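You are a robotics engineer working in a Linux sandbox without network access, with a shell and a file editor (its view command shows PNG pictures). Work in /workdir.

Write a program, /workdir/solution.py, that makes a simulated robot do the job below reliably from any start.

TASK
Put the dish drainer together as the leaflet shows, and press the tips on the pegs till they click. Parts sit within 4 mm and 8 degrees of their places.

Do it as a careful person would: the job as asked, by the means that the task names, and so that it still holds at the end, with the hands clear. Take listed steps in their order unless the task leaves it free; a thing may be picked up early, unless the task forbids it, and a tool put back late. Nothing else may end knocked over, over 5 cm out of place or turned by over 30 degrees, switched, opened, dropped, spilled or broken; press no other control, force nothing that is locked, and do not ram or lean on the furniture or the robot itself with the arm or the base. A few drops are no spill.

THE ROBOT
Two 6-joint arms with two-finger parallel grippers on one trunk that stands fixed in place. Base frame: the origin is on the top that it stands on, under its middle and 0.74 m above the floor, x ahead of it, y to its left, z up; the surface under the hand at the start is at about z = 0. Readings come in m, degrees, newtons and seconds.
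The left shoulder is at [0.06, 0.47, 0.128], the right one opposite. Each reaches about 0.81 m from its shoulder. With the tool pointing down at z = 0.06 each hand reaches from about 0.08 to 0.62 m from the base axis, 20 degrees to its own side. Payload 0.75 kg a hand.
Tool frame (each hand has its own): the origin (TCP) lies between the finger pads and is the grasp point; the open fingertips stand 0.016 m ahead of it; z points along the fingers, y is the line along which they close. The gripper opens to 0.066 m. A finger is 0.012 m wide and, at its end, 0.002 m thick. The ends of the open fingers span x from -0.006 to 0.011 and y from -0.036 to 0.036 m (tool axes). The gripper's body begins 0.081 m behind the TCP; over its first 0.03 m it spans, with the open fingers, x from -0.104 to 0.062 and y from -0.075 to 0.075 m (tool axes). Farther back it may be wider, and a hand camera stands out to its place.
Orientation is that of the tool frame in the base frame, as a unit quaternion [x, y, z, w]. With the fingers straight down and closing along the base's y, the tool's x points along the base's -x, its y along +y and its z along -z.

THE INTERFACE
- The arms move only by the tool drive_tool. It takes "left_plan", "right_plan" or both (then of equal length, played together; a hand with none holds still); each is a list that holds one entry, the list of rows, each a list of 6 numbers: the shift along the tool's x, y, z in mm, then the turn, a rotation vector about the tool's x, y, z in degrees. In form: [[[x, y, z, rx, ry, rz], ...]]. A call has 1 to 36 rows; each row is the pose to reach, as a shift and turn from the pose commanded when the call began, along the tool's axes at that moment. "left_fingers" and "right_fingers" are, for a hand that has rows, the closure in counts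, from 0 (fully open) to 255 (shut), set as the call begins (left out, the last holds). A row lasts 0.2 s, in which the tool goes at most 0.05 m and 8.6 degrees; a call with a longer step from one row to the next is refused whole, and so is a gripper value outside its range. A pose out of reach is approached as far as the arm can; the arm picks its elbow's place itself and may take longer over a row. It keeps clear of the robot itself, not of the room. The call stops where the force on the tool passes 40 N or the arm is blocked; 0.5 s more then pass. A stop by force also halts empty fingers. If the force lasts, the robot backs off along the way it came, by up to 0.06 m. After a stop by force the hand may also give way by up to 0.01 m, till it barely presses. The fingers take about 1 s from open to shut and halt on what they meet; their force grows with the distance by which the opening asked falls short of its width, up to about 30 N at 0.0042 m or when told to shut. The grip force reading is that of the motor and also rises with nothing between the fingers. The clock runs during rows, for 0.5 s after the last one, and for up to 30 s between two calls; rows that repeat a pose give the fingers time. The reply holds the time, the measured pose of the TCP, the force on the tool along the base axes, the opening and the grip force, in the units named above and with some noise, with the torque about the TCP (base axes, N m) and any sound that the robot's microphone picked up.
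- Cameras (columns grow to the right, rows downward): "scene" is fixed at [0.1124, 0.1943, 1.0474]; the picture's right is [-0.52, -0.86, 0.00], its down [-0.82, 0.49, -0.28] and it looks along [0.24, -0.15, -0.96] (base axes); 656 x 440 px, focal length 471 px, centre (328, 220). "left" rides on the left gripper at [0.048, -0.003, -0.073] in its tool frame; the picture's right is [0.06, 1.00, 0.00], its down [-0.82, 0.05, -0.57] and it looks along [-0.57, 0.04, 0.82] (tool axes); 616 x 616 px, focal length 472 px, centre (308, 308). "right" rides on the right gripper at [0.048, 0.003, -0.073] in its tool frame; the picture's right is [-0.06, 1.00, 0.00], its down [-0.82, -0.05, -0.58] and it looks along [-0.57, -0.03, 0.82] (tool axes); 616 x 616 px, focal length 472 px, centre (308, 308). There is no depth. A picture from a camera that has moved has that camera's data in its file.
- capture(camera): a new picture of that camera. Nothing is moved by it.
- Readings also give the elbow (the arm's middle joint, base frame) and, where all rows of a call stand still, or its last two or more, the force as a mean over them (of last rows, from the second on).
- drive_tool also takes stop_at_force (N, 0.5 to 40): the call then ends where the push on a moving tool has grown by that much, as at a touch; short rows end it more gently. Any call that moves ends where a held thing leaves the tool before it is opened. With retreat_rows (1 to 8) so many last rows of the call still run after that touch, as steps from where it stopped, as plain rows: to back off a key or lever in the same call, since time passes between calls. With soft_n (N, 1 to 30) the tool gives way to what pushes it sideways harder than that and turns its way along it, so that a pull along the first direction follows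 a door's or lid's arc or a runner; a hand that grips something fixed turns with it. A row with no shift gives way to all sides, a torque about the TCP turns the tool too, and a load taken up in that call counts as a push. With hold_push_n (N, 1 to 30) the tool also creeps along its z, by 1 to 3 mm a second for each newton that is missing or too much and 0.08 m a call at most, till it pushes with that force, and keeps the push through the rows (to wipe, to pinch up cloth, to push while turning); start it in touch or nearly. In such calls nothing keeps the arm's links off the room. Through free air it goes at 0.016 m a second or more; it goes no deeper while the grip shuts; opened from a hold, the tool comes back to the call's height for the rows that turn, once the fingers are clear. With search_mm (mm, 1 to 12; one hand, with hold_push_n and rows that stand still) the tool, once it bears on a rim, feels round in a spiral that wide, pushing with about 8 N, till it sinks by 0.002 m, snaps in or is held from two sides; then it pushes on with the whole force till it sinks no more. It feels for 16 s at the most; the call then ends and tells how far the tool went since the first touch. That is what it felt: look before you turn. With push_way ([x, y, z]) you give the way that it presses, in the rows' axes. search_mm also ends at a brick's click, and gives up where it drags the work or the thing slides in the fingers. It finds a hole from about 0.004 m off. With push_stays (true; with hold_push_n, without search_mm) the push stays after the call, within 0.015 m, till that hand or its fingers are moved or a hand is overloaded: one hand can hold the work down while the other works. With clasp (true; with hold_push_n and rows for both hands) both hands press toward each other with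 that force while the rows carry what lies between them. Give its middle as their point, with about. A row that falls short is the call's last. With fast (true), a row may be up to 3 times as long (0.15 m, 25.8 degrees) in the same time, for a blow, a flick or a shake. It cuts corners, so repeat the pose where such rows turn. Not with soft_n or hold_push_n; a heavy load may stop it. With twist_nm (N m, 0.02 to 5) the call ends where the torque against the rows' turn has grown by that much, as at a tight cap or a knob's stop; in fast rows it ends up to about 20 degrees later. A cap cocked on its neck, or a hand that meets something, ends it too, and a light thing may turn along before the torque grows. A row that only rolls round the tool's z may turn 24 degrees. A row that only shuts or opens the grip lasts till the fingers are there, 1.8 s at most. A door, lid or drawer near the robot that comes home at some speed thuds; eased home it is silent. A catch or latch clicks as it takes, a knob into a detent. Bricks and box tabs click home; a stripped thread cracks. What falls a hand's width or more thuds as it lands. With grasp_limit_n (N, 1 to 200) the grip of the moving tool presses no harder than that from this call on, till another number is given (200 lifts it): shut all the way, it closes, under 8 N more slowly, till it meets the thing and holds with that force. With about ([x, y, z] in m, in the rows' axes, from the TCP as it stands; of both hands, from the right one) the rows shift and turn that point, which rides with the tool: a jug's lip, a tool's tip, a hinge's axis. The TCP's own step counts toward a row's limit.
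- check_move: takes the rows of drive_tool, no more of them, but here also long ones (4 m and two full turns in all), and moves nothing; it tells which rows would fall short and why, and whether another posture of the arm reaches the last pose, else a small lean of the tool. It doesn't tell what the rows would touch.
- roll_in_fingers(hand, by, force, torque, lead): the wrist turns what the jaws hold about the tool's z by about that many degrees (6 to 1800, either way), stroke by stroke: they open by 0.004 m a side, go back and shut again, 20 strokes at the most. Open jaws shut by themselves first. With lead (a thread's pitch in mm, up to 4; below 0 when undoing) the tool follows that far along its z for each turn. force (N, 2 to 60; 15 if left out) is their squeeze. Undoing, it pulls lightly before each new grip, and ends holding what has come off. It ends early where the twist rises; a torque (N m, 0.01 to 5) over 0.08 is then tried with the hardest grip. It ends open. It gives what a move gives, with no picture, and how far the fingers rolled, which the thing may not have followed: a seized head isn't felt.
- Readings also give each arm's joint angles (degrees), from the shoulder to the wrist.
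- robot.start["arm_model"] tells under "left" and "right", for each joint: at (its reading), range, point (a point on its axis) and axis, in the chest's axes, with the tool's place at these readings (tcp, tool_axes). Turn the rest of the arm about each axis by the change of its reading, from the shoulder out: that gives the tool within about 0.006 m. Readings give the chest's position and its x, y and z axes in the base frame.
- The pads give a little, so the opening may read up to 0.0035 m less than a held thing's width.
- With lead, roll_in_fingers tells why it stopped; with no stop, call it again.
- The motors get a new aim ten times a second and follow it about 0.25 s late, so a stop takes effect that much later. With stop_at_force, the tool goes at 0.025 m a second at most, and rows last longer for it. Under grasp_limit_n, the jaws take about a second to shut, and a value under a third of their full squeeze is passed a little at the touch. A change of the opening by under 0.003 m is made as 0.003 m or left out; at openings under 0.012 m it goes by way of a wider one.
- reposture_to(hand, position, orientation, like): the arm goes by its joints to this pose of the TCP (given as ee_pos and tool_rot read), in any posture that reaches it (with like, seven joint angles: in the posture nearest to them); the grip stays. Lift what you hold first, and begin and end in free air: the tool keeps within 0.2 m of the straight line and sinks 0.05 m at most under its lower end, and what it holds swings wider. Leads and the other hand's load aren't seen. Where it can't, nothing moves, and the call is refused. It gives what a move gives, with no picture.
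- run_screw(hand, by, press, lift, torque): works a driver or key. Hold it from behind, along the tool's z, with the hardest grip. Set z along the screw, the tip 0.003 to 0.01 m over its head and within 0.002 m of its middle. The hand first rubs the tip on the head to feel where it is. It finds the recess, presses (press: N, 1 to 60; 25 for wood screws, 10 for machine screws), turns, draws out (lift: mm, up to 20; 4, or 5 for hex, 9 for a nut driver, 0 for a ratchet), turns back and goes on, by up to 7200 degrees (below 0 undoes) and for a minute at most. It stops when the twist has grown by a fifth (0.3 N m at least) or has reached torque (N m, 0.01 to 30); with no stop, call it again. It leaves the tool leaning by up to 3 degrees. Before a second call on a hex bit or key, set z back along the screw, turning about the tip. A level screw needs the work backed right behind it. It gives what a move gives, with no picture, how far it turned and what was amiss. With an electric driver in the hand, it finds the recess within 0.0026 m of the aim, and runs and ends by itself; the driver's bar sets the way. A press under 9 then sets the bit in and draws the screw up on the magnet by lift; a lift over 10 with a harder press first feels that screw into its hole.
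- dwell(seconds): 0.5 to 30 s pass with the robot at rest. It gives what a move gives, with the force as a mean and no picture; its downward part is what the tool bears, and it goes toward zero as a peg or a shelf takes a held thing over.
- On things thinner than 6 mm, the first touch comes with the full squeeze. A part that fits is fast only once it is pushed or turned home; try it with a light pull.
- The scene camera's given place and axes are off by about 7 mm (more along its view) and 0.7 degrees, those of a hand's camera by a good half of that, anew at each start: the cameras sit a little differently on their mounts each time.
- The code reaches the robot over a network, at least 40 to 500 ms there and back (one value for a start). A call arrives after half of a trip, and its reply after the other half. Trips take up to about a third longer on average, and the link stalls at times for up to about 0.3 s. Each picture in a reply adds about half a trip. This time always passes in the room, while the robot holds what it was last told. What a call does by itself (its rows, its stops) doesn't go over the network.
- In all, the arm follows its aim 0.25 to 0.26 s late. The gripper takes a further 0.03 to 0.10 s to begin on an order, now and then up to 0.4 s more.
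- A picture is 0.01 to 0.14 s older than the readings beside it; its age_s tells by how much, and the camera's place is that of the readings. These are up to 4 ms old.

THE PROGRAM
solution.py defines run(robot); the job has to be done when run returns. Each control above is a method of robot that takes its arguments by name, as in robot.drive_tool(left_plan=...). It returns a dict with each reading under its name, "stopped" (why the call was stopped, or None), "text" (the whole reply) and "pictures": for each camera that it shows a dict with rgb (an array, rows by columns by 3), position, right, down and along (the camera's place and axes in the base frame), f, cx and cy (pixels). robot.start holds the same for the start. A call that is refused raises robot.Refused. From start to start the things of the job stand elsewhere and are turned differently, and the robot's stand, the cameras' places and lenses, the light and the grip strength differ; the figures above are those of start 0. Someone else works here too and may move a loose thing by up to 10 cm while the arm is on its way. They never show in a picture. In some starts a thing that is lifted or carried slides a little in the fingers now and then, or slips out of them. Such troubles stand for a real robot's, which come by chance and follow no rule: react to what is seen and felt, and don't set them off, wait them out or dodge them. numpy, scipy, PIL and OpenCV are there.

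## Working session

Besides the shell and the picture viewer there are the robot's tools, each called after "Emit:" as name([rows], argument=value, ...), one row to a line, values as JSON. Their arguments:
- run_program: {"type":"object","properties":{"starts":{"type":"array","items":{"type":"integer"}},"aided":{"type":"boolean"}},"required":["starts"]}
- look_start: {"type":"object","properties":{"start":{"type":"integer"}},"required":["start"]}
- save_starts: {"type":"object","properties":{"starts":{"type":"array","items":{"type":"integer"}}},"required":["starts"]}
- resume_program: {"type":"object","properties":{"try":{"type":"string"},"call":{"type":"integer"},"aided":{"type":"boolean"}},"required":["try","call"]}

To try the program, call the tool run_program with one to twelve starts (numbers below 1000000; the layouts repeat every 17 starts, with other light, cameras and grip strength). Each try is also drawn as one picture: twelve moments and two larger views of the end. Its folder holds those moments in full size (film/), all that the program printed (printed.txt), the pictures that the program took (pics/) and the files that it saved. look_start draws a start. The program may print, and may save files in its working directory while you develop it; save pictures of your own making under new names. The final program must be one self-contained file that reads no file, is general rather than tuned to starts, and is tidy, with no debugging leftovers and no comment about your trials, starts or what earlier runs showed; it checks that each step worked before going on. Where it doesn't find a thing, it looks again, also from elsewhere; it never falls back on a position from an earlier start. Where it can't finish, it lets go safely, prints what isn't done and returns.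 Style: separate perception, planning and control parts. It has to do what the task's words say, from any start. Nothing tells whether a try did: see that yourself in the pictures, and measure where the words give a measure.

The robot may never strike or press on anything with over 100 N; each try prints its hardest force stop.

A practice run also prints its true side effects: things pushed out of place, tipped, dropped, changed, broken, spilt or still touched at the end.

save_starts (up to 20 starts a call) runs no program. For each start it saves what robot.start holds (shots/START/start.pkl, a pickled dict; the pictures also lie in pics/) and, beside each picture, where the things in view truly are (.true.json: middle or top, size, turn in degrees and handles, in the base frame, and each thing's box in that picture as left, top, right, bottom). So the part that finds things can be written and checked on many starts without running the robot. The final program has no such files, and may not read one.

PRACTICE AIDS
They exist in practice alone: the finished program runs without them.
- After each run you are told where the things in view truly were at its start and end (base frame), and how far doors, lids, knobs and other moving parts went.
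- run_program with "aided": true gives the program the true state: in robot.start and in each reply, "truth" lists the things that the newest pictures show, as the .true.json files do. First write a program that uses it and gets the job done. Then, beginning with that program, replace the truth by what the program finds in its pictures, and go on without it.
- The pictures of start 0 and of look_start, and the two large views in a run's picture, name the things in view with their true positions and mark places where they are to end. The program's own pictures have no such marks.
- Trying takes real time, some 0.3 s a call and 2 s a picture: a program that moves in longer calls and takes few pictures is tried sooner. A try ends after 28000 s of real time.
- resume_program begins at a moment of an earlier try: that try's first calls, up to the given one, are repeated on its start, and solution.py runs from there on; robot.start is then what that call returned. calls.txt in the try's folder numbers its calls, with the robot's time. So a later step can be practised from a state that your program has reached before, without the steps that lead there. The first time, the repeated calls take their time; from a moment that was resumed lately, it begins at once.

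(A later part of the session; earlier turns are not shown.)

```bash
cd /workdir; cat src/a1_geometry.py src/a2_linkage.py src/b_shapes.py
```

```text
import copy

import numpy as np
import cv2
from scipy.spatial.transform import Rotation

MM = 0.001
UP = np.array([0.0, 0.0, 1.0])


# ======================================================================================
# Geometry: poses are 4 x 4 matrices; small motions are (shift, rotation vector).
# ======================================================================================

def pose(position=(0, 0, 0), rotation=None):
    T = np.eye(4)
    T[:3, 3] = position
    if rotation is not None:
        T[:3, :3] = rotation
    return T


def turn(vector):
    return cv2.Rodrigues(np.asarray(vector, float))[0]


def turn_vector(R):
    return Rotation.from_matrix(R[..., :3, :3]).as_rotvec()


def from_axes(axes):
    return Rotation.from_matrix(np.array(axes, float).T).as_matrix()


def spin(axis, degrees):
    return pose(rotation=turn(np.eye(3)['xyz'.index(axis)] * np.radians(degrees)))


def upright(x, y, yaw=0.0, z=0.0):
    return pose((x, y, z)) @ spin('z', yaw)


def yaw_of(T):
    return np.degrees(np.arctan2(T[1, 0], T[0, 0]))


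def lean_of(T):
    return np.degrees(np.arccos(np.clip(T[2, 2], -1, 1)))


def inverse(T):
    return pose(-T[:3, :3].T @ T[:3, 3], T[:3, :3].T)


def apply(T, points):
    return np.asarray(points) @ T[:3, :3].T + T[:3, 3]


def motion(step):
    return pose(step[:3], turn(step[3:]))


def step_of(T):
    return np.r_[T[:3, 3], turn_vector(T)]


def cross_matrix(v):
    return np.array([[0, -v[2], v[1]], [v[2], 0, -v[0]], [-v[1], v[0], 0]])


def adjoint(T):
    """Carries a small motion given in T's own frame into the frame that T is given in."""
    A = np.zeros((6, 6))
    A[:3, :3] = A[3:, 3:] = T[:3, :3]
    A[:3, 3:] = cross_matrix(T[:3, 3]) @ T[:3, :3]
    return A


def unit(v):
    v = np.asarray(v, float)
    return v / np.maximum(np.linalg.norm(v, axis=-1, keepdims=True), 1e-12)


def spread(shift_mm, turn_degrees, pivot=(0, 0, 0)):
    """Covariance of a pose from its standard deviations; the turns are about the pivot."""
    sigma = np.r_[np.broadcast_to(shift_mm, 3) * MM, np.radians(np.broadcast_to(turn_degrees, 3))]
    carry = adjoint(pose(pivot))
    return carry @ np.diag(sigma ** 2) @ carry.T


def flat_spread(shift_mm, turn_degrees):
    """Covariance of a thing that stands on the table."""
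    return spread((shift_mm, shift_mm, 0.4), (0.1, 0.1, max(turn_degrees, 0.01)))


def raised(T, height):
    return pose((0, 0, height)) @ T


def about(axis, angles):
    """Turns about one axis (0, 1 or 2) as poses, for an array of angles."""
    T = np.zeros(np.shape(angles) + (4, 4))
    i, j = (axis + 1) % 3, (axis + 2) % 3
    T[..., axis, axis] = T[..., 3, 3] = 1
    T[..., i, i] = T[..., j, j] = np.cos(angles)
    T[..., j, i] = np.sin(angles)
    T[..., i, j] = -T[..., j, i]
    return T


class Linkage:
    """An arm's kinematics, from the robot's model of it: waist, shoulder, elbow and a ball wrist."""

    AXES = (2, 1, 1, 0, 1, 0)
    FLANGE = spin('y', 90)

    def __init__(self, model, chest):
        at, limits, points, axes = (np.array(model[key], float)[[0, 1, 3, 4, 5, 6]]
                                    for key in ('at', 'range', 'point', 'axis'))
        self.shoulder, elbow, wrist = apply(chest, points[[1, 2, 4]])
        self.first_tool = chest @ pose(model['tcp'], from_axes(model['tool_axes']))
        self.lengths = np.linalg.norm(np.diff([self.shoulder, elbow, wrist, self.first_tool[:3, 3]], axis=0), axis=1)
        self.links = [pose((length, 0, 0)) for length in (0, *self.lengths[:2], 0, self.lengths[2], 0)]
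        self.limits = np.tile([-np.pi, np.pi], (6, 1))
        q = min((self.solve(self.first_tool, way) for way in (1, -1)),
                key=lambda q: np.linalg.norm(self.frames(q)[1][:3, 3] - elbow))
        signs = np.sign((self.jacobian(q)[3:].T * (axes @ chest[:3, :3].T)).sum(1))
        limits = np.sort(q[:, None] + signs[:, None] * np.radians(limits - at[:, None]))
        self.limits = limits - 2 * np.pi * np.round(limits.mean(1, keepdims=True) / (2 * np.pi))

    def frames(self, q):
        """The frame at the far end of each joint's link; x runs along the link."""
        T, frames = pose(self.shoulder), []
        for k, axis in enumerate(self.AXES):
            T = T @ about(axis, q[..., k]) @ self.links[k]
            frames.append(T)
        return frames

    def tool(self, q):
        return self.frames(q)[-1] @ self.FLANGE

    def jacobian(self, q):
        """The tool's shift and turn along the base's axes for a turn of each joint."""
        frames = self.frames(q)
        axes = np.array([T[:3, axis] for T, axis in zip(frames, self.AXES)])
        pivots = np.array([self.shoulder] + [T[:3, 3] for T in frames[:-1]])
        return np.vstack([np.cross(axes, frames[-1][:3, 3] - pivots).T, axes.T])

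    def solve(self, T, elbow_way=1):
        """The joint angles, elbow up, for one tool pose or many; too far a pose gives a straight arm."""
        upper, fore, hand = self.lengths
        w = T[..., :3, 3] - hand * T[..., :3, 2] - self.shoulder
        bend = elbow_way * np.arccos(np.clip(((w ** 2).sum(-1) - upper ** 2 - fore ** 2) / (2 * upper * fore), -1, 1))
        waist = np.arctan2(w[..., 1], w[..., 0])
        lift = (-np.arctan2(w[..., 2], np.hypot(w[..., 0], w[..., 1]))
                - np.arctan2(fore * np.sin(bend), upper + fore * np.cos(bend)))
        R = np.swapaxes(about(2, waist) @ about(1, lift + bend), -1, -2) @ T @ self.FLANGE.T
        q = np.stack([waist, lift, bend, np.arctan2(R[..., 1, 0], -R[..., 2, 0]),
                      np.arccos(np.clip(R[..., 0, 0], -1, 1)), np.arctan2(R[..., 0, 1], R[..., 0, 2])], -1)
        middle = self.limits.mean(1)
        return (q - middle + np.pi) % (2 * np.pi) - np.pi + middle

    def room(self, q):
        """How far the nearest joint is from its end, from a straight elbow or from a straight wrist."""
        ends = np.minimum(q - self.limits[:, 0], self.limits[:, 1] - q).min(-1)
        return np.minimum(ends, np.minimum(q[..., 2] - np.radians(16), q[..., 4] - np.radians(12)))


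# ======================================================================================
# Shapes: the parts as lofted surfaces (sizes in mm), with their edges and what they hide.
# ======================================================================================

# How a surface differs from what lies behind it: a direction in RGB for faces that look up,
# one for walls, and the weight of a plain step in brightness of either sign.
GREY = np.ones(3) / 3
TEAL_HUE = np.array([-0.9, 0.5, 0.4])
WOOD_HUE = np.array([0.7, 0.0, -0.7])
LOOKS = {
    'plain': (0 * GREY, 0 * GREY, 1.0),
    'dark': (-0.8 * GREY, -0.8 * GREY, 0.2),
    'boss': (0.7 * GREY, -0.7 * GREY, 0.3),
    'teal': (TEAL_HUE, TEAL_HUE, 0.1),
    'wood': (WOOD_HUE, WOOD_HUE, 0.5),
}


def circle(radius, z, centre=(0, 0), n=28):
    a = np.linspace(0, 2 * np.pi, n, endpoint=False)
    return np.c_[centre[0] + radius * np.cos(a), centre[1] + radius * np.sin(a), np.full(n, z)]


def rounded(length, width, radius, z, centre=(0, 0), n=7):
    corners = []
    for k, (sx, sy) in enumerate(((1, 1), (-1, 1), (-1, -1), (1, -1))):
        a = (k + (np.linspace(0, 1, n) if n > 1 else np.array([0.5]))) * np.pi / 2
        corners.append(np.c_[centre[0] + sx * (length / 2 - radius) + radius * np.cos(a),
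                             centre[1] + sy * (width / 2 - radius) + radius * np.sin(a), np.full(n, z)])
    return np.vstack(corners)


class Loft:
    """A surface through closed rings that run anticlockwise about the way from one ring to the next."""

    def __init__(self, rings, look='plain', pitch=2.0):
        V = np.array(rings, float) * MM
        W = np.roll(V, -1, 1)
        quads = np.stack([V[:-1], W[:-1], W[1:], V[1:]], 2)
        normals = unit(np.cross(quads[:, :, 2] - quads[:, :, 0], quads[:, :, 3] - quads[:, :, 1]))
        self.vertices, self.quads, self.normals = V.reshape(-1, 3), quads.reshape(-1, 4, 3), normals.reshape(-1, 3)
        start = np.vstack([V[1:-1].reshape(-1, 3), V[:-1].reshape(-1, 3)])
        way = np.vstack([W[1:-1].reshape(-1, 3), V[1:].reshape(-1, 3)]) - start
        left = np.vstack([normals[1:].reshape(-1, 3), np.roll(normals, 1, 1).reshape(-1, 3)])
        right = np.vstack([normals[:-1].reshape(-1, 3), self.normals])
        length = np.linalg.norm(way, axis=1)
        count = np.where(length > 1e-4, np.maximum(1, np.round(length / (pitch * MM))), 0).astype(int)
        i = np.repeat(np.arange(len(way)), count)
        share = (np.arange(len(i)) - np.repeat(np.cumsum(count) - count, count) + 0.5) / count[i]
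        self.points, self.tangents = start[i] + share[:, None] * way[i], unit(way[i])
        self.left, self.right, self.span = left[i], right[i], length[i] / count[i]
        self.sharp = (self.left * self.right).sum(1) < np.cos(np.radians(25))
        self.convex = (np.cross(self.left, self.right) * self.tangents).sum(1) > 0
        self.top_hue, self.wall_hue, self.unsigned = (np.repeat([v], len(i), 0) for v in LOOKS[look])

    def hides(self, M, Q):
        """Which of the points Q lie behind this surface, posed by M; all in a camera's frame."""
        V = apply(M, self.vertices)
        near = np.full(len(Q), V[:, 2].max() > 0.005)
        if V[:, 2].min() > 0.005:
            rays, bounds = Q[:, :2] / Q[:, 2:], V[:, :2] / V[:, 2:]
            near &= ((rays >= bounds.min(0)) & (rays <= bounds.max(0))).all(1)
        if near.any():
            C, n = apply(M, self.quads), self.normals @ M[:3, :3].T
            depth = (C[:, 0] * n).sum(1)
            C, n, depth = C[depth < -1e-9], n[depth < -1e-9], depth[depth < -1e-9]
            q = Q[near] - 1.2 * MM * unit(Q[near])
            hit = q @ n.T < depth
            for k in range(4):
                hit &= q @ np.cross(C[:, k], C[:, (k + 1) % 4]).T <= 1e-15
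            near[near] = hit.any(1)
        return near


class Shape:
    def __init__(self, *lofts):
        self.lofts = lofts
        for name in 'vertices points tangents left right span sharp convex top_hue wall_hue unsigned'.split():
            setattr(self, name, np.concatenate([getattr(loft, name) for loft in lofts]))
        self.middle, self.tint = (self.vertices.min(0) + self.vertices.max(0)) / 2, lofts[0].top_hue[0]
        self.reach = np.linalg.norm(self.vertices - self.middle, axis=1).max()

    def hides(self, M, Q):
        hidden = np.zeros(len(Q), bool)
        for loft in self.lofts:
            hidden |= loft.hides(M, Q)
        return hidden

    def edges(self, M, up):
        """The outline and crease samples that face a camera, and how each should look.

        M takes the shape into the camera's frame; up is given in that frame."""
        ray = unit(inverse(M)[:3, 3] - self.points)
        a, b = (ray * self.left).sum(1), (ray * self.right).sum(1)
        outline = (a * b < 0) & self.convex
        i = np.flatnonzero(outline | (self.sharp & (a > 0.06) & (b > 0.06)))
        up = M[:3, :3].T @ up
        lit_left, lit_right, left_shows = self.left[i] @ up, self.right[i] @ up, a[i] > 0
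        on_top = np.where(left_shows, lit_left, lit_right) > 0.5
        hue = np.where(on_top[:, None], self.top_hue[i], self.wall_hue[i]) * np.where(left_shows, -1, 1)[:, None]
        shading = np.sign(lit_right - lit_left) * (np.abs(lit_right - lit_left) > 0.25)
        hue = np.where(outline[i, None], hue, 0.65 * shading[:, None] * GREY)
        return i, hue, np.where(outline[i], self.unsigned[i], 1 - 0.65 * np.abs(shading))


def lathe(profile, centre=(0, 0), look='plain', pitch=2.0):
    return Loft([circle(radius, z, centre) for radius, z in profile], look, pitch)


def walls(profile, length, width, radius, centre=(0, 0), look='plain', pitch=2.0):
    """A rounded rectangle drawn through (inset, z) steps; an inset of None closes the face."""
    n = 7 if radius else 1
    return Loft([rounded(0, 0, 0, z, centre, n) if inset is None else
                 rounded(length - 2 * inset, width - 2 * inset, max(radius - inset, 0) if radius else 0, z, centre, n)
                 for inset, z in profile], look, pitch)


HOOP_SOCKETS = [-125.0, -92.0, -59.0, -26.0]
HOOP_HALF_SPAN = 40.0
PEG_SOCKETS = [(30.0, 50.0), (30.0, -50.0), (110.0, -55.0)]
CUP_FRAME = (104.0, 38.0)
FLOOR_Z, SOCKET_Z, FRAME_Z = 14.0, 34.0, 28.0
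HOLDER_Z, HOLDER_SOCKET_Z = 18.0, 42.0
HOLDER_HOOPS = [('low hoop', -60.0), ('tall hoop', -20.0), ('low hoop', 20.0), ('tall hoop', 60.0)]
HOLDER_PEGS = [-75.0, -30.0, 15.0]
HOLDER_DIVIDER = 64.0


def base_shape():
    rim = [(None, 0), (2, 0), (0, 2), (0, 21), (1, 22), (3.3, 22), (5, FLOOR_Z), (None, FLOOR_Z)]

    def socket(outer, mouth, bore, centre):
        return lathe([(outer + 0.2, FLOOR_Z), (outer, FLOOR_Z), (outer, SOCKET_Z), (mouth, SOCKET_Z),
                      (bore, SOCKET_Z - 1.6), (bore, FLOOR_Z)], centre, 'boss')
    frame = [(-0.2, FLOOR_Z), (0, FLOOR_Z), (0, FRAME_Z), (2, FRAME_Z), (3.8, FRAME_Z - 2.1), (3.8, FLOOR_Z)]
    return Shape(walls(rim, 310, 200, 20, look='dark', pitch=4),
                 *[socket(7.65, 5.0, 3.43, (x, s * HOOP_HALF_SPAN)) for x in HOOP_SOCKETS for s in (1, -1)],
                 *[socket(9.55, 6.92, 5.35, centre) for centre in PEG_SOCKETS],
                 walls(frame, 63, 89, 14.6, CUP_FRAME, 'boss'))


def board(length, width):
    return walls([(None, 0), (0, 0), (0, HOLDER_Z), (None, HOLDER_Z)], length, width, 0, look='wood', pitch=3)


def holder_socket(foot, top, mouth, centre):
    return lathe([(foot + 0.2, HOLDER_Z), (foot, HOLDER_Z), (top, HOLDER_SOCKET_Z), (mouth, HOLDER_SOCKET_Z),
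                  (mouth - 1.5, HOLDER_SOCKET_Z - 1.6), (mouth - 1.5, HOLDER_Z)], centre)


def hoop_holder_shape():
    return Shape(board(170, 120), *[holder_socket(8.3, 7.4, 4.9, (x, s * HOOP_HALF_SPAN))
                                    for _, x in HOLDER_HOOPS for s in (1, -1)])


def peg_holder_shape():
    cheek = [(-0.2, HOLDER_Z), (0, HOLDER_Z), (0, HOLDER_SOCKET_Z), (None, HOLDER_SOCKET_Z)]
    return Shape(board(190, 80), *[holder_socket(10.3, 9.3, 6.9, (x, 0)) for x in HOLDER_PEGS],
                 *[walls(cheek, 52, 5.2, 0, (HOLDER_DIVIDER, s * 5.7)) for s in (1, -1)])


def hoop_path(height, radius=3.0, bend=18.0):
    """The wire's middle line as (y, z) with its direction."""
    path = [((HOOP_HALF_SPAN, 0.0), (0, 1))]
    for middle, first in ((HOOP_HALF_SPAN - bend, 0), (bend - HOOP_HALF_SPAN, 90)):
        for a in np.radians(first + np.linspace(0, 90, 8)):
            path.append(((middle + bend * np.cos(a), height - radius - bend + bend * np.sin(a)),
                         (-np.sin(a), np.cos(a))))
    return path + [((-HOOP_HALF_SPAN, 0.0), (0, -1))]


def hoop_shape(height):
    path = hoop_path(height)
    a = np.linspace(0, 2 * np.pi, 16, endpoint=False)[:, None]
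    radii = [0] + [3.02] * len(path) + [0]
    return Shape(Loft([np.array([0, y, z]) + r * (np.cos(a) * [1, 0, 0] + np.sin(a) * [0, dz, -dy])
                       for ((y, z), (dy, dz)), r in zip(path[:1] + path + path[-1:], radii)]))


def peg_shape():
    return Shape(lathe([(0, 0), (4, 0), (5, 1), (5, 24), (7.5, 24), (7.5, 108), (4, 108), (4, 117), (3, 118), (0, 118)]))


def tip_shape():
    profile = [(0, 10), (4.3, 10), (4.3, 0), (7.5, 0), (9.8, 1.7), (9.8, 17.5), (8, 21.8), (0, 21.8)]
    return Shape(lathe(profile, look='teal', pitch=1.5))


def cup_shape():
    ribs = [walls([(0, 3), (0, 86), (None, 86)], 4, 3, 0, (sx * 21, sy * 4), pitch=4) for sx in (1, -1) for sy in (1, -1)]
    return Shape(walls([(None, 0), (0, 0), (0, 89), (3, 89), (3, 3), (None, 3)], 52, 80, 10), *ribs)


def divider_shape():
    face = np.vstack([rounded(44.8, 112, 12, 0)[:14], rounded(44.8, 112, 4, 0)[14:]])
    return Shape(Loft([np.c_[k * face[:, 0], np.full(len(face), y), k * face[:, 1] + 56]
                       for k, y in ((0, 2), (1, 2), (1, -2), (0, -2))], 'teal'))


LEAFLET_FACE = pose((0, -93 * MM, 3 * MM)) @ spin('x', 61)


def leaflet_shape():
    def plate(length, width, centre, low, high):
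        steps = [(None, low), (0, low), (0, high), (None, high)]
        rings = [rounded(*((0, 0) if inset is None else (length, width)), 0, z, centre, 1) for inset, z in steps]
        return Loft([apply(LEAFLET_FACE, ring * MM) / MM for ring in rings], pitch=8)
    return Shape(plate(420, 297, (0, 148.5), -4, 0),
                 *[plate(130, 84, (131 * i, 51 + 85.5 * j), 0, 0.2) for i in (-1, 0, 1) for j in range(3)])


SHAPES = {'leaflet': leaflet_shape(), 'base': base_shape(), 'hoop holder': hoop_holder_shape(), 'peg holder': peg_holder_shape(),
          'tall hoop': hoop_shape(108), 'low hoop': hoop_shape(71), 'peg': peg_shape(), 'tip': tip_shape(),
          'cup': cup_shape(), 'divider': divider_shape()}



# ======================================================================================
# Bodies: the same things and the robot as prisms and balls, for distances.
# ======================================================================================

class Prism:
    """A box between two corners (mm) whose upright edges may be rounded."""

    def __init__(self, low, high, radius=0.0, frame=np.eye(4)):
        low, high = np.array(low) * MM, np.array(high) * MM
        self.frame, self.half, self.radius = frame @ pose((low + high) / 2), (high - low) / 2, radius * MM
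        self.corners = apply(self.frame, self.half * (2 * np.indices((2, 2, 2)).reshape(3, -1).T - 1))

    def distance(self, points):
        d = np.abs((points - self.frame[:3, 3]) @ self.frame[:3, :3]) - self.half + [self.radius, self.radius, 0]

        def joined(a, b):
            return np.hypot(np.maximum(a, 0), np.maximum(b, 0)) + np.minimum(np.maximum(a, b), 0)
        return joined(joined(d[:, 0], d[:, 1]) - self.radius, d[:, 2])

    def balls(self, least=0.003):
        """Balls (x, y, z, radius) that about fill the box."""
        r = max(self.half.min(), least)
        ticks = [np.linspace(r - h, h - r, int(np.ceil(1.4 * (h - r) / r)) + 1) if h > r else [0.0] for h in self.half]
        centres = apply(self.frame, np.stack(np.meshgrid(*ticks), -1).reshape(-1, 3))
        return np.c_[centres, np.full(len(centres), r * (1.0 if self.radius else 1.2))]

    def loft(self):
        (x, y, z), ends = self.half / MM, ((0, -1), (2, -1), (2, 1), (0, 1))
        return Loft([apply(self.frame, rounded(k * x, k * y, 0, s * z, n=1) * MM) / MM for k, s in ends], pitch=50)


class Body:
    def __init__(self, *prisms):
        self.prisms = prisms
        corners = np.vstack([prism.corners for prism in prisms])
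        self.low, self.high = corners.min(0), corners.max(0)

    def gaps(self, balls, far=0.06):
        """The gap of each ball, given in the body's frame, up to far."""
        gaps = np.full(balls.shape[:-1], far)
        near = (np.maximum(self.low - balls[..., :3], balls[..., :3] - self.high) < balls[..., 3:] + far).all(-1)
        if near.any():
            close = balls[near]
            gaps[near] = np.minimum(np.min([p.distance(close[:, :3]) for p in self.prisms], 0) - close[:, 3], far)
        return gaps

    def balls(self, least=0.003):
        return np.vstack([prism.balls(least) for prism in self.prisms])


def moved(T, balls):
    """Balls carried by one pose or by each of many."""
    centres = balls[..., :3] @ np.swapaxes(T[..., :3, :3], -1, -2) + T[..., None, :3, 3]
    return np.concatenate([centres, np.broadcast_to(balls[..., 3:], centres.shape[:-1] + (1,))], -1)


def block(length, width, low, high, centre=(0, 0), radius=0.0):
    x, y = centre
    return Prism((x - length / 2, y - width / 2, low), (x + length / 2, y + width / 2, high), radius)


def post(radius, low, high, centre=(0, 0)):
    return block(2 * radius, 2 * radius, low, high, centre, radius)


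def fence(length, width, wall, low, high, centre=(0, 0)):
    x, y = centre
    return [block(wall, width, low, high, (x + s * (length - wall) / 2, y)) for s in (1, -1)] + \
           [block(length, wall, low, high, (x, y + s * (width - wall) / 2)) for s in (1, -1)]


def hoop_body(height):
    return Body(block(6, 62, height - 6, height), *[post(3, 0, height - 12, (0, s * HOOP_HALF_SPAN)) for s in (1, -1)],
                *[block(6, 9, height - 13, height - 4, (0, s * 35)) for s in (1, -1)])


BODIES = {
    'leaflet': Body(Prism((-215, -5, -20), (215, 302, 5), frame=LEAFLET_FACE), block(420, 130, 0, 110, (0, 35))),
    'base': Body(block(310, 200, 0, FLOOR_Z, radius=20), *fence(310, 200, 5, 0, 22),
                 *fence(63, 89, 4, FLOOR_Z, FRAME_Z, CUP_FRAME), *[post(9.6, 0, SOCKET_Z, at) for at in PEG_SOCKETS],
                 *[post(7.7, 0, SOCKET_Z, (x, s * HOOP_HALF_SPAN)) for x in HOOP_SOCKETS for s in (1, -1)]),
    'hoop holder': Body(block(170, 120, 0, HOLDER_Z), *[post(8.3, 0, HOLDER_SOCKET_Z, (x, s * HOOP_HALF_SPAN))
                                                        for _, x in HOLDER_HOOPS for s in (1, -1)]),
    'peg holder': Body(block(190, 80, 0, HOLDER_Z), block(52, 17, 0, HOLDER_SOCKET_Z, (HOLDER_DIVIDER, 0)),
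                       *[post(10.3, 0, HOLDER_SOCKET_Z, (x, 0)) for x in HOLDER_PEGS]),
    'tall hoop': hoop_body(108), 'low hoop': hoop_body(71),
    'peg': Body(post(7.5, 0, 118)), 'tip': Body(post(10, 0, 22)), 'divider': Body(block(44.5, 4, 0, 112)),
    'cup': Body(*fence(52, 80, 3, 0, 89), block(52, 80, 0, 3)),
}

# The robot: upper arm and forearm in their links' frames, the hand without its fingers in the tool's.
UPPER_ARM = Body(Prism((-300, -42, -32), (30, 42, 72)))
FOREARM = Body(Prism((-320, -38, -32), (20, 38, 32)))
PALM = Body(Prism((-21, -76, -99), (21, 76, -74)), Prism((-38, -36, -180), (24, 36, -98)),
            Prism((38, -9, -96), (58, 9, -76)), Prism((-107, -30, -135), (-58, 30, -96)))
SHOULDER_STAND = Body(post(62, -128, 25), block(260, 200, -128, -106, (-40, 0), 40))
TRUNK = Body(post(55, 0, 90), Prism((-30, -45, 0), (30, 45, 750), 30, pose((0, 0, 0.06)) @ spin('y', -17)))

# Room that the arms keep out of: for good, and until it is known what stands there.
BEYOND_TABLE = Body(Prism((-1000, -1300, 0), (1000, -690, 220)), Prism((-1000, 730, 0), (1000, 1300, 1200)),
                    Prism((830, -1300, 0), (1300, 1300, 1200)))
UNSEEN_PARTS = Body(Prism((90, -620, 0), (800, 620, 135)))
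UNSEEN_LEAFLET = Body(Prism((490, -350, 0), (800, 350, 270)))

# A finger as sections along the tool's z: z, x from, x to, y from and y to, counted from its tip's face.
FINGER = np.array([[15.5, -1, 9.3, 0, 1.6], [-38, -16, 22, 4, 21], [-44, -18, 29, 4.5, 27], [-74, -21, 24, 7, 29]])
PAD_X, FINGERTIP_Z, FULL_GAP = 4.0 * MM, 15.5 * MM, 66 * MM


def finger_rings(gap, side, sections=FINGER):
    return np.array([[(x, side * (gap / 2 / MM + y), z) for x, y in ((x0, y0), (x0, y1), (x1, y1), (x1, y0))[::side]]
                     for z, x0, x1, y0, y1 in sections])


def finger_balls(gap):
    levels = np.array([15.5, 11, 6, 0, -7, -15, -24, -34, -44, -54, -64])
    sections = np.array([np.interp(-levels, -FINGER[:, 0], column) for column in FINGER.T]).T
    rings = np.vstack([finger_rings(gap, side, sections) for side in (1, -1)])
    points = np.concatenate([rings, (rings + rings[:, ::-1])[:, :2] / 2], 1).reshape(-1, 3) * MM
    return np.c_[points, 0.5 * MM + 0.02 * (FINGERTIP_Z - points[:, 2])]
```

```bash
cd /workdir; cat src/c_vision.py src/d_belief.py
```

```text
# ======================================================================================
# Perception 1: matching a shape's edges to one picture.
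# ======================================================================================

def sample(image, uv):
    uv = np.asarray(uv, np.float32)
    flat = uv.reshape(-1, 2)
    padded = np.zeros((-(-len(flat) // 1024) * 1024, 2), np.float32)
    padded[:len(flat)] = flat
    values = cv2.remap(image, padded.reshape(-1, 1024, 2), None, cv2.INTER_LINEAR)
    return values.reshape((-1,) + image.shape[2:])[:len(flat)].reshape(uv.shape[:-1] + image.shape[2:])


class Lens:
    """A pinhole camera. up: the room's upward way in its frame; blocked: pixels that the robot fills."""

    def __init__(self, f, centre, blocked, up):
        self.f, self.centre, self.blocked, self.up = f, centre, blocked, up
        self.size = np.array(blocked.shape[::-1])

    def project(self, Q):
        return self.centre + self.f * Q[..., :2] / np.maximum(Q[..., 2:], 1e-3)

    def ray(self, uv):
        uv = np.asarray(uv, float)
        return np.concatenate([(uv - self.centre) / self.f, np.ones(uv.shape[:-1] + (1,))], -1)

    def frames(self, Q, border=3):
        uv = self.project(Q)
        return (Q[..., 2] > 0.02) & (uv > border).all(-1) & (uv < self.size - 1 - border).all(-1)

    def shows(self, Q):
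        inside = self.frames(Q)
        at = np.where(inside[..., None], self.project(Q), 0).astype(int)
        return inside & (self.blocked[at[..., 1], at[..., 0]] == 0)

    def block(self, Q, margin):
        """Marks the pixels of the convex body with the corners Q."""
        if Q[:, 2].min() > 0.004:
            hull = cv2.convexHull(self.project(Q).round().astype(np.int32))
            cv2.fillConvexPoly(self.blocked, hull, 1)
            cv2.polylines(self.blocked, [hull], True, 1, int(2 * margin) + 1)


class Shot(Lens):
    """A picture with its camera, and its colour gradients relative to the local brightness."""

    def __init__(self, picture):
        self.rgb = np.asarray(picture['rgb'])[..., :3]
        self.given = pose(picture['position'], from_axes([picture[key] for key in ('right', 'down', 'along')]))
        super().__init__(picture['f'], np.array([picture['cx'], picture['cy']]) - 0.5,
                         np.zeros(self.rgb.shape[:2], np.uint8), self.given[2, :3])
        self.smooth = cv2.GaussianBlur(self.rgb.astype(np.float32), (0, 0), 0.8)
        self.gx = cv2.Sobel(self.smooth, cv2.CV_32F, 1, 0) / 8
        self.gy = cv2.Sobel(self.smooth, cv2.CV_32F, 0, 1) / 8
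        self.level = cv2.GaussianBlur(self.smooth.mean(2), (0, 0), 1.5) + 25
        slope = np.hypot(self.gx.mean(2), self.gy.mean(2)) / self.level
        self.noise = max(0.004, 1.6 * float(np.median(slope)))
        self.fields = {}

    def firmness(self, slope):
        """How surely a gradient of this size is an edge, from 0 to 1."""
        x = np.maximum(slope - self.noise, 0) / 0.014
        return x / (1 + x)

    def field(self, blur, tint):
        """Blurred edge directions: as doubled angles, so that clutter cancels, and as steps in one colour."""
        key = (round(2 * np.log2(blur)), *tint)
        if key not in self.fields:
            xx, yy, xy = ((a * b).mean(2) for a, b in ((self.gx, self.gx), (self.gy, self.gy), (self.gx, self.gy)))
            gain = self.firmness(np.sqrt(xx + yy) / self.level) / (xx + yy + 1e-9)
            step = np.dstack([self.gx @ tint, self.gy @ tint])
            size = np.linalg.norm(step, axis=2, keepdims=True) + 1e-9
            field = np.dstack([gain * (xx - yy), gain * 2 * xy, step / size * self.firmness(size / self.level[..., None])])
            field = (field * (self.blocked == 0)[..., None]).astype(np.float32)
            field = (cv2.GaussianBlur(field, (0, 0), blur) - cv2.blur(field, (int(3 * blur) * 2 + 1,) * 2)) * max(1.6, blur)
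            self.fields[key] = field / np.maximum(np.linalg.norm(field, axis=2, keepdims=True) / 1.3, 1)
        return self.fields[key]


class Edges:
    """The edge samples of a shape that a picture shows. covers: (shape, pose) of what may hide them."""

    def __init__(self, shot, shape, M, covers=(), most=900, whole=False):
        i, hue, unsigned = shape.edges(M, shot.up)
        Q = apply(M, shape.points[i])
        along = shape.tangents[i] @ M[:3, :3].T * shape.span[i, None]
        length = np.linalg.norm(shot.project(Q + along / 2) - shot.project(Q - along / 2), axis=1)
        keep = np.flatnonzero((Q[:, 2] > 0.02) if whole else shot.shows(Q))
        self.share = len(keep) / max(len(Q), 1)
        spacing = max(2.5, np.minimum(length[keep], 8).sum() / most)
        marks = np.floor(np.cumsum(np.minimum(length[keep], spacing)) / spacing)
        keep = keep[np.diff(marks, prepend=0) > 0]
        keep = keep[~shape.hides(M, Q[keep])]
        self.share /= max(len(keep), 1)
        for cover, place in covers:
            keep = keep[~cover.hides(place, Q[keep])]
        self.share *= len(keep)
        self.shot, self.M, self.tint = shot, M, shape.tint
        self.points, self.tangents = shape.points[i[keep]], shape.tangents[i[keep]]
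        self.hue, self.unsigned = hue[keep].astype(np.float32), unsigned[keep].astype(np.float32)
        self.length = np.clip(length[keep], spacing, max(spacing, 8))

    def __len__(self):
        return len(self.points)

    def linear(self, M):
        """Pixels, unit normals, and the pixels' travel along these for a small motion of the shape."""
        R, Q = M[:3, :3], apply(M, self.points)
        uv = self.shot.project(Q)
        t = unit(self.shot.project(Q + self.tangents @ R.T * 1e-4) - uv)
        n = np.c_[-t[:, 1], t[:, 0]]
        depth = np.maximum(Q[:, 2:], 1e-3)
        push = np.c_[n, -(n * Q[:, :2] / depth).sum(1)] * self.shot.f / depth @ R
        return uv, n, np.c_[push, np.cross(self.points, push)]

    def candidates(self, uv, n, reach):
        """Offsets along the normals of the steps that the picture has there, and their firmness."""
        shot, s = self.shot, np.arange(-reach - 1, reach + 2)
        t = np.c_[n[:, 1], -n[:, 0]]
        line = uv[:, None] + s[:, None] * n[:, None]
        strip = line + np.array([-1.3, 0, 1.3])[:, None, None, None] * t[:, None]
        gx, gy = sample(shot.gx, strip).mean(0), sample(shot.gy, strip).mean(0)
        across = gx * n[:, None, :1] + gy * n[:, None, 1:]
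        aslant = np.abs((gx * t[:, None, :1] + gy * t[:, None, 1:]).mean(2))
        step = (np.maximum((across * self.hue[:, None]).sum(2), 0) + self.unsigned[:, None] * np.abs(across.mean(2)))
        a, b, c = step[:, :-2], step[:, 1:-1], step[:, 2:]
        slope = (b - 0.7 * aslant[:, 1:-1]) / np.maximum(sample(shot.level, line[:, 1:-1]), 25)
        firm = shot.firmness(slope) * ((b >= a) & (b > c)) * (sample(shot.blocked, line[:, 1:-1]) == 0)
        offset = s[1:-1] + np.clip(0.5 * (a - c) / np.minimum(a - 2 * b + c, -1e-6), -0.5, 0.5)
        best = np.argsort(-firm, 1)[:, :max(2, int(reach * 0.7))]
        return np.take_along_axis(offset, best, 1), np.take_along_axis(firm, best, 1)

    def scan(self, poses, blur):
        """The mean edge evidence at each of many poses near the one that these edges were taken at."""
        _, n, _ = self.linear(self.M)
        sign = np.clip(self.hue @ self.tint / max(self.tint @ self.tint, 1e-9), -1, 1)[:, None]
        facing = np.c_[np.c_[n[:, 0] ** 2 - n[:, 1] ** 2, 2 * n[:, 0] * n[:, 1]] * (1 - 0.7 * np.abs(sign)), sign * n]
        facing = (facing * (self.length / self.length.sum())[:, None]).astype(np.float32)
        lens = np.array([[self.shot.f, 0, self.shot.centre[0]], [0, self.shot.f, self.shot.centre[1]], [0, 0, 1]])
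        rows = (lens @ poses[:, :3]).astype(np.float32).transpose(1, 0, 2)
        u, v, depth = rows @ np.c_[self.points, np.ones(len(self))].astype(np.float32).T
        values = cv2.remap(self.shot.field(blur, self.tint), u / depth, v / depth, cv2.INTER_LINEAR)
        return values.reshape(len(poses), -1) @ facing.ravel()


class Match:
    """A fitted pose M. information and pull: what the picture alone says about a small motion from it.

    score: how much of the edges in view was found; seen: their length in pixels; share: how much of
    the shape is in view; strain: the squared distance from the expected pose in standard deviations."""

    def __init__(self, M, information=np.zeros((6, 6)), pull=np.zeros(6), score=0.0, seen=0.0, share=0.0, strain=0.0):
        self.M, self.information, self.pull = M, information, pull
        self.score, self.seen, self.share, self.strain = score, seen, share, strain


EDGE_RUN = 30.0  # pixels of edge that count as one independent measurement


def refine(shot, shape, start, expected, covariance, covers=(), widths=(4.0, 2.5, 1.5, 0.9, 0.6)):
    """Fits a pose near start, held toward the expected one; matches are soft and narrow step by step."""
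    M, stiffness, edges = start, np.linalg.inv(covariance), None
    for k, width in enumerate(widths):
        if k in (0, len(widths) - 2):
            edges = Edges(shot, shape, M, covers, 400 if k < len(widths) - 2 else 900)
        if len(edges) < 8:
            return Match(start)
        uv, n, J = edges.linear(M)
        offsets, firm = edges.candidates(uv, n, int(3 * width + 1.5))
        away, step = step_of(inverse(expected) @ M), np.zeros(6)
        for _ in range(8):
            share = firm ** 2 * np.exp(-0.5 * ((offsets - (J @ step)[:, None]) / width) ** 2)
            total = share.sum(1)
            target = (share * offsets).sum(1) / (total + 1e-12)
            weight = total / (total + 0.12) * edges.length / EDGE_RUN / (0.35 + 0.25 * width) ** 2
            information = J.T @ (J * weight[:, None])
            step = np.linalg.solve(information + stiffness, J.T @ (weight * target) - stiffness @ away)
        M = M @ motion(step)
    found = (firm * np.exp(-0.5 * ((offsets - (J @ step)[:, None]) / 0.8) ** 2)).max(1)
    away = away + step
    return Match(M, information, J.T @ (weight * (target - J @ step)),
                 float(found @ edges.length / edges.length.sum()), float(edges.length.sum()), edges.share,
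                 float(away @ stiffness @ away))


def locate(shot, shape, expected, covariance, covers=(), tries=3):
    """Finds a shape anywhere that the covariance of its expected pose allows."""
    edges = Edges(shot, shape, expected, covers, 160)
    if len(edges) < 8:
        return Match(expected)
    uv, _, J = edges.linear(expected)
    _, _, J_along = Edges.linear(turned_edges(edges, expected), expected)
    root = np.linalg.cholesky(covariance)
    travel = root.T @ (J.T @ J + J_along.T @ J_along) @ root / len(edges)
    sizes, modes = np.linalg.eigh(travel)
    sizes = np.sqrt(np.maximum(sizes, 0))
    starts = [expected]
    if sizes[-1] > 1.5:
        spacing = 2.5
        while np.prod(2 * np.floor(3 * sizes / spacing) + 1) > 9000:
            spacing *= 1.15
        ticks = [np.arange(-(3 * s // spacing), 3 * s // spacing + 1) * spacing / max(s, 1e-9) for s in sizes]
        grid = np.stack(np.meshgrid(*ticks), -1).reshape(-1, 6)
        grid = grid[(grid ** 2).sum(1) < 14]
        steps = grid @ (root @ modes).T
        moves = np.tile(np.eye(4), (len(steps), 1, 1))
        moves[:, :3, :3], moves[:, :3, 3] = Rotation.from_rotvec(steps[:, 3:]).as_matrix(), steps[:, :3]
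        merit = edges.scan(expected @ moves, 1.5 if spacing < 3.5 else 2.5 if spacing < 6 else 4.0)
        merit -= 0.002 * (grid ** 2).sum(1)
        starts = []
        while len(starts) < tries and np.isfinite(merit.max()):
            best = merit.argmax()
            starts.append(expected @ moves[best])
            merit[np.linalg.norm((grid - grid[best]) * sizes, axis=1) < 2.2 * spacing] = -np.inf
    matches = [refine(shot, shape, start, expected, covariance, covers) for start in starts]
    return max(matches, key=lambda m: m.score * min(1.0, m.seen / edges.length.sum()) ** 0.5 - 0.002 * m.strain)


def turned_edges(edges, M):
    """The same samples with tangents at right angles in the picture, to measure travel along the edges."""
    other = copy.copy(edges)
    other.tangents = unit(np.cross(edges.tangents, edges.points - inverse(M)[:3, 3]))
    return other


# ======================================================================================
# Perception 2: one Kalman filter over the arms' errors, the cameras and all things.
# ======================================================================================

JOINT_DOUBT = np.radians([1.0, 0.6, 1.5, 2.0, 2.0, 2.5])
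JOINT_DRIFT = np.radians([0.02, 0.02, 0.02, 0.03, 0.03, 0.03])


class Belief:
    """A tree of uncertain poses. Its roots are the table (None) and the two tools.

    A tool lies where its arm's readings put it once each joint's unknown offset is added."""

    def __init__(self, linkages):
        self.linkages = linkages
        self.P = np.zeros((0, 0))
        self.slot, self.parent, self.local, self.offsets, self.angles = {}, {}, {}, {}, {}
        for side, linkage in linkages.items():
            self.offsets[side], self.angles[side] = np.zeros(6), linkage.solve(linkage.first_tool)
            self.renew(side, np.diag(JOINT_DOUBT ** 2))

    def renew(self, name, covariance):
        if name not in self.slot:
            self.slot[name] = slice(len(self.P), len(self.P) + 6)
            self.P = np.pad(self.P, (0, 6))
        own = self.slot[name]
        self.P[own] = self.P[:, own] = 0
        self.P[own, own] = covariance

    def put(self, name, parent, local, covariance):
        self.parent[name], self.local[name] = parent, local
        self.renew(name, covariance)

    def loosen(self, name, covariance):
        self.P[self.slot[name], self.slot[name]] += covariance

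    def joints(self, side):
        return self.angles[side] + self.offsets[side]

    def pose(self, name):
        if name is None:
            return np.eye(4)
        if name in self.linkages:
            return self.linkages[name].tool(self.joints(name))
        return self.pose(self.parent[name]) @ self.local[name]

    def sensitivity(self, name):
        """How a pose moves, in its own frame, with each of the filter's unknowns."""
        J = np.zeros((6, len(self.P)))
        if name in self.linkages:
            back = adjoint(pose(rotation=self.pose(name)[:3, :3].T))
            J[:, self.slot[name]] = back @ self.linkages[name].jacobian(self.joints(name))
        elif name is not None:
            J = adjoint(inverse(self.local[name])) @ self.sensitivity(self.parent[name])
            J[:, self.slot[name]] += np.eye(6)
        return J

    def between(self, frame, name):
        M = inverse(self.pose(frame)) @ self.pose(name)
        return M, self.sensitivity(name) - adjoint(inverse(M)) @ self.sensitivity(frame)

    def expect(self, frame, name):
        """The pose of a thing in the frame of another, with its covariance."""
        M, J = self.between(frame, name)
        return M, J @ self.P @ J.T + spread(0.02, 0.005)

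    def attach(self, name, parent):
        """From now on the thing moves with this parent."""
        M, J = self.between(parent, name)
        change = np.eye(len(self.P))
        change[self.slot[name]] = J
        self.P = change @ self.P @ change.T
        self.parent[name], self.local[name] = parent, M

    def learn(self, frame, name, match):
        """Takes in a measured pose of a thing in a frame, by an iterated update."""
        total = np.zeros(len(self.P))
        for _ in range(3):
            M, J = self.between(frame, name)
            gain = self.P @ J.T @ np.linalg.inv(np.eye(6) + match.information @ J @ self.P @ J.T)
            wanted = gain @ (match.information @ (step_of(inverse(M) @ match.M) + J @ total) + match.pull)
            self.shift(wanted - total)
            total = wanted
        self.P = self.P - gain @ match.information @ J @ self.P
        self.P = (self.P + self.P.T) / 2

    def shift(self, steps):
        for name, own in self.slot.items():
            if name in self.linkages:
                self.offsets[name] = self.offsets[name] + steps[own]
            else:
                self.local[name] = self.local[name] @ motion(steps[own])
```

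```bash
cd /workdir; cat src/e_world.py src/f_search.py
```

```text
# ======================================================================================
# Perception 3: the world as far as it is known, kept up from readings and pictures.
# ======================================================================================

SIDES = ('left', 'right')
LEAST_SCORE, GOOD_SCORE = 0.22, 0.45
ROUND = ('peg', 'tip')


def other(side):
    return SIDES[1 - SIDES.index(side)]


def body_shape(body):
    return Shape(*[prism.loft() for prism in body.prisms])


def finger_shape(side):
    sections = np.vstack([FINGER[:1] * [1, 0, 0, 0, 0], FINGER + [0, -1.5, 1.5, -0.5, 1.5]])
    return Shape(Loft(finger_rings(0, side, sections)[::-1], pitch=50))


ROBOT_SHAPES = {body: body_shape(body) for body in (UPPER_ARM, FOREARM, PALM, SHOULDER_STAND, TRUNK)}
FINGER_SHAPES = {side: finger_shape(side) for side in (1, -1)}


class World:
    def __init__(self, robot):
        start = robot.start
        chest = pose(start['chest position'], from_axes(start['chest axes']))
        self.linkages = {side: Linkage(start['arm_model'][side], chest) for side in SIDES}
        self.belief = Belief(self.linkages)
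        self.kinds, self.gaps, self.mounts, self.lenses = {}, {}, {}, {}
        for side in SIDES:
            shot = Shot(start['pictures'][side])
            self.gaps[side], self.lenses[side] = start[f'{side}_finger_gap'], (shot.f, shot.centre, shot.blocked.shape)
            self.mounts[side] = inverse(self.linkages[side].first_tool) @ shot.given
            self.belief.put(f'{side} camera', side, self.mounts[side], spread(2.8, 0.45))
        self.belief.put('scene camera', None, Shot(start['pictures']['scene']).given, spread((6, 6, 12), 0.7))

    def read(self, reply):
        for side in SIDES:
            T = pose(reply[f'{side}_ee_pos'], Rotation.from_quat(reply[f'{side}_tool_rot']).as_matrix())
            self.note_tool(side, T)
            self.gaps[side] = reply[f'{side}_finger_gap']

    def note_tool(self, side, T):
        q = self.linkages[side].solve(T)
        travel = np.abs(q - self.belief.angles[side]).max()
        self.belief.loosen(side, np.diag(JOINT_DRIFT ** 2) * travel)
        self.belief.angles[side] = q

    def add(self, name, kind, parent, local, covariance):
        self.kinds[name] = kind
        self.belief.put(name, parent, local, covariance)

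    def forget(self, name):
        """Drops a thing and all that sits in it."""
        for child in self.children(name):
            self.forget(child)
        self.kinds.pop(name, None)

    def children(self, parent):
        return [name for name in self.kinds if self.belief.parent[name] == parent]

    def pose(self, name):
        return self.belief.pose(name)

    def load(self, side):
        return next(iter(self.children(side)), None)

    def arm_bodies(self, side):
        frames = self.linkages[side].frames(self.belief.joints(side))
        return [(UPPER_ARM, frames[1]), (FOREARM, frames[2]), (PALM, self.pose(side))]

    def fixed_bodies(self):
        return [(TRUNK, np.eye(4))] + [(SHOULDER_STAND, pose(linkage.shoulder)) for linkage in self.linkages.values()]

    def arm_shapes(self, side):
        fingers = [(FINGER_SHAPES[s], self.pose(side) @ pose((0, s * self.gaps[side] / 2, 0))) for s in (1, -1)]
        return fingers + [(ROBOT_SHAPES[body], T) for body, T in self.arm_bodies(side)]

    def robot_shapes(self, camera):
        arms = [item for side in SIDES if side != camera for item in self.arm_shapes(side)]
        return arms + [(ROBOT_SHAPES[body], T) for body, T in self.fixed_bodies()]

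    def covers(self, camera, name=None):
        """All that may hide the named thing from a camera, as shapes with their poses in the room."""
        things = [(SHAPES[kind], self.pose(thing)) for thing, kind in self.kinds.items() if thing != name]
        return things + self.robot_shapes(camera)

    def block_fingers(self, lens, side):
        mount, doubt = self.belief.expect(side, f'{side} camera')
        margin = 4 + 1.5 * lens.f * np.sqrt(np.diag(doubt)[:3].max()) / 0.09
        for s in (1, -1):
            rings = apply(inverse(mount), finger_rings(self.gaps[side], s) * MM)
            for k in range(len(rings) - 1):
                lens.block(rings[k:k + 2].reshape(-1, 3), margin)

    def develop(self, camera, picture):
        """Makes a picture the current one: the belief's 'picture' is then its camera's frame."""
        shot = Shot(picture)
        shot.camera = camera
        if camera in SIDES:
            self.note_tool(camera, shot.given @ inverse(self.mounts[camera]))
            self.block_fingers(shot, camera)
        self.belief.put('picture', f'{camera} camera', np.eye(4), spread(0.3, 0.06))
        if camera not in SIDES:
            back = inverse(self.pose('picture'))
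            for shape, T in self.robot_shapes(camera):
                for loft in shape.lofts:
                    shot.block(apply(back @ T, loft.vertices), 5)
        return shot

    def covers_in(self, shot, name=None):
        back = inverse(self.pose('picture'))
        return [(shape, back @ T) for shape, T in self.covers(shot.camera, name)]

    def match(self, shot, name, slack=0.0):
        M, covariance = self.belief.expect('picture', name)
        return locate(shot, SHAPES[self.kinds[name]], M, covariance + slack, self.covers_in(shot, name))

    def slack(self, name):
        """How far a thing may have shifted unnoticed, for where it is."""
        kind, parent = self.kinds[name], self.belief.parent[name]
        turning = np.array([1, 1, 0.002 if kind in ROUND else 1])
        if parent in SIDES:
            return spread(3, 6 * turning, inverse(self.belief.local[name])[:3, 3])
        if parent is None and lean_of(self.pose(name)) < 1:
            return flat_spread(6, 3 * turning[2])
        return spread(1.5 if parent else 4, 2.5 * turning)

    def see(self, shot, name):
        """Measures a thing where it is expected, or near. True: it is there; False: it isn't; None: not in view."""
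        match = self.match(shot, name)
        if match.seen < 60 or match.share < 0.12:
            return None
        if match.score < GOOD_SCORE or match.strain > 18:
            wider = self.match(shot, name, self.slack(name))
            gain = wider.score - match.score + (0.08 if match.strain > 18 else 0)
            if gain > 0.06 and wider.score > LEAST_SCORE + 0.05 and wider.strain < 25 and wider.seen >= 60:
                self.belief.loosen(name, self.slack(name))
                match = wider
        if match.score < LEAST_SCORE or match.strain > 30:
            return False if match.share > 0.35 else None
        self.belief.learn('picture', name, match)
        return True


# ======================================================================================
# Perception 4: searching a picture for things whose place isn't known.
# ======================================================================================

WORK_AREA = np.array([[0.02, -0.62], [0.78, 0.6]])
GRAIN = {'leaflet': 0.014, 'base': 0.011, 'hoop holder': 0.008, 'peg holder': 0.008, 'cup': 0.0045,
         'tall hoop': 0.005, 'low hoop': 0.005, 'divider': 0.006, 'peg': 0.004, 'tip': 0.004}


class Rest:
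    """A way for a thing to rest on a level face, and the yaws (degrees) that then look different."""

    def __init__(self, kind, tilt=np.eye(4), yaws=(0, 360)):
        shape = SHAPES[kind]
        self.kind, self.pose = kind, raised(tilt, -apply(tilt, shape.vertices)[:, 2].min())
        self.middle = apply(self.pose, shape.middle)
        self.yaw_step = 1.3 * GRAIN[kind] / shape.reach * (yaws[1] > yaws[0])
        self.yaws = np.arange(*np.radians(yaws), self.yaw_step) if self.yaw_step else np.zeros(1)

    def at(self, places, yaws):
        """Poses with the middle at each of the places, for each of the yaws."""
        T = np.repeat(about(2, yaws) @ pose(-self.middle) @ self.pose, len(places), 0)
        T[:, :3, 3] += np.tile(places, (len(yaws), 1))
        return T


STANDING = {'leaflet': Rest('leaflet', yaws=(-135, -45)), 'base': Rest('base'), 'peg holder': Rest('peg holder'),
            'hoop holder': Rest('hoop holder', yaws=(0, 180)), 'cup': Rest('cup', yaws=(0, 180)),
            'tip': Rest('tip', yaws=(0, 0))}


def grid_over(area, step, z):
    x, y = np.meshgrid(*[np.arange(low, high, step) for low, high in area.T])
    return np.c_[x.ravel(), y.ravel(), np.full(x.size, z)]


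def in_plain_view(world, shot, points):
    Q = apply(inverse(world.pose('picture')), points)
    shown = shot.shows(Q)
    for shape, M in world.covers_in(shot):
        shown[shown] = ~shape.hides(M, Q[shown])
    return shown


def sweep(world, shot, rest, places, most):
    """The likeliest poses of a thing that rests in a given way, with its middle at one of the places."""
    shape, back, grain = SHAPES[rest.kind], inverse(world.pose('picture')), GRAIN[rest.kind]
    sectors = np.array_split(rest.yaws, int(np.ceil(np.ptp(rest.yaws) / 0.5)) or 1)
    tiles = np.unique(np.floor(unit(apply(back, places))[:, :2] / 0.25), axis=0, return_inverse=True)[1].ravel()
    merits, poses = [np.zeros(0)], [np.zeros((0, 4, 4))]
    for near in (places[tiles == tile] for tile in np.unique(tiles)):
        for sector in sectors:
            M = back @ rest.at(near.mean(0, keepdims=True), sector.mean(keepdims=True))[0]
            edges = Edges(shot, shape, M, most=70, whole=True)
            if len(edges) >= 6:
                T = rest.at(near, sector)
                merit = edges.scan(back @ T, max(1.3, grain * shot.f / apply(M, shape.middle)[2]))
                best = np.argsort(-merit)[:60]
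                merits.append(merit[best])
                poses.append(T[best])
    merits, poses, chosen = np.concatenate(merits), np.concatenate(poses), []
    corners = poses[:, :3, :3] @ shape.vertices[::len(shape.vertices) // 8].T + poses[:, :3, 3:]
    while len(chosen) < most and len(merits) and np.isfinite(merits.max()):
        best = merits.argmax()
        chosen.append(poses[best])
        merits[np.linalg.norm(corners - corners[best], axis=1).max(1) < 4 * grain] = -np.inf
    return chosen


def sightings(world, shot, rest, area=WORK_AREA, most=8):
    """(match, pose in the room) for the likeliest places of a thing in a picture, the best first."""
    shape, grain, back = SHAPES[rest.kind], GRAIN[rest.kind], inverse(world.pose('picture'))
    places = grid_over(area, 1.3 * grain, rest.middle[2])
    if shape.reach > 0.15:
        places = places[shot.frames(apply(back, places))]
    else:
        places = places[in_plain_view(world, shot, places)]
    if not len(places):
        return []
    doubt = np.sqrt(np.diag(world.belief.expect(None, 'picture')[1]))
    tilt, depth = np.degrees(doubt[3:].max()), doubt[:3].max() / MM
    near = spread((grain / MM * 0.8, grain / MM * 0.8, depth + 0.3), (tilt, tilt, np.degrees(0.6 * rest.yaw_step) + 0.01))
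    covers, found = world.covers_in(shot), []
    for T in sweep(world, shot, rest, places, most):
        about_middle = adjoint(pose(shape.middle, T[:3, :3].T))
        found.append((locate(shot, shape, back @ T, about_middle @ near @ about_middle.T, covers, 1), T))
    return sorted(found, key=lambda item: -item[0].score * min(1.0, item[0].share / 0.6))
```

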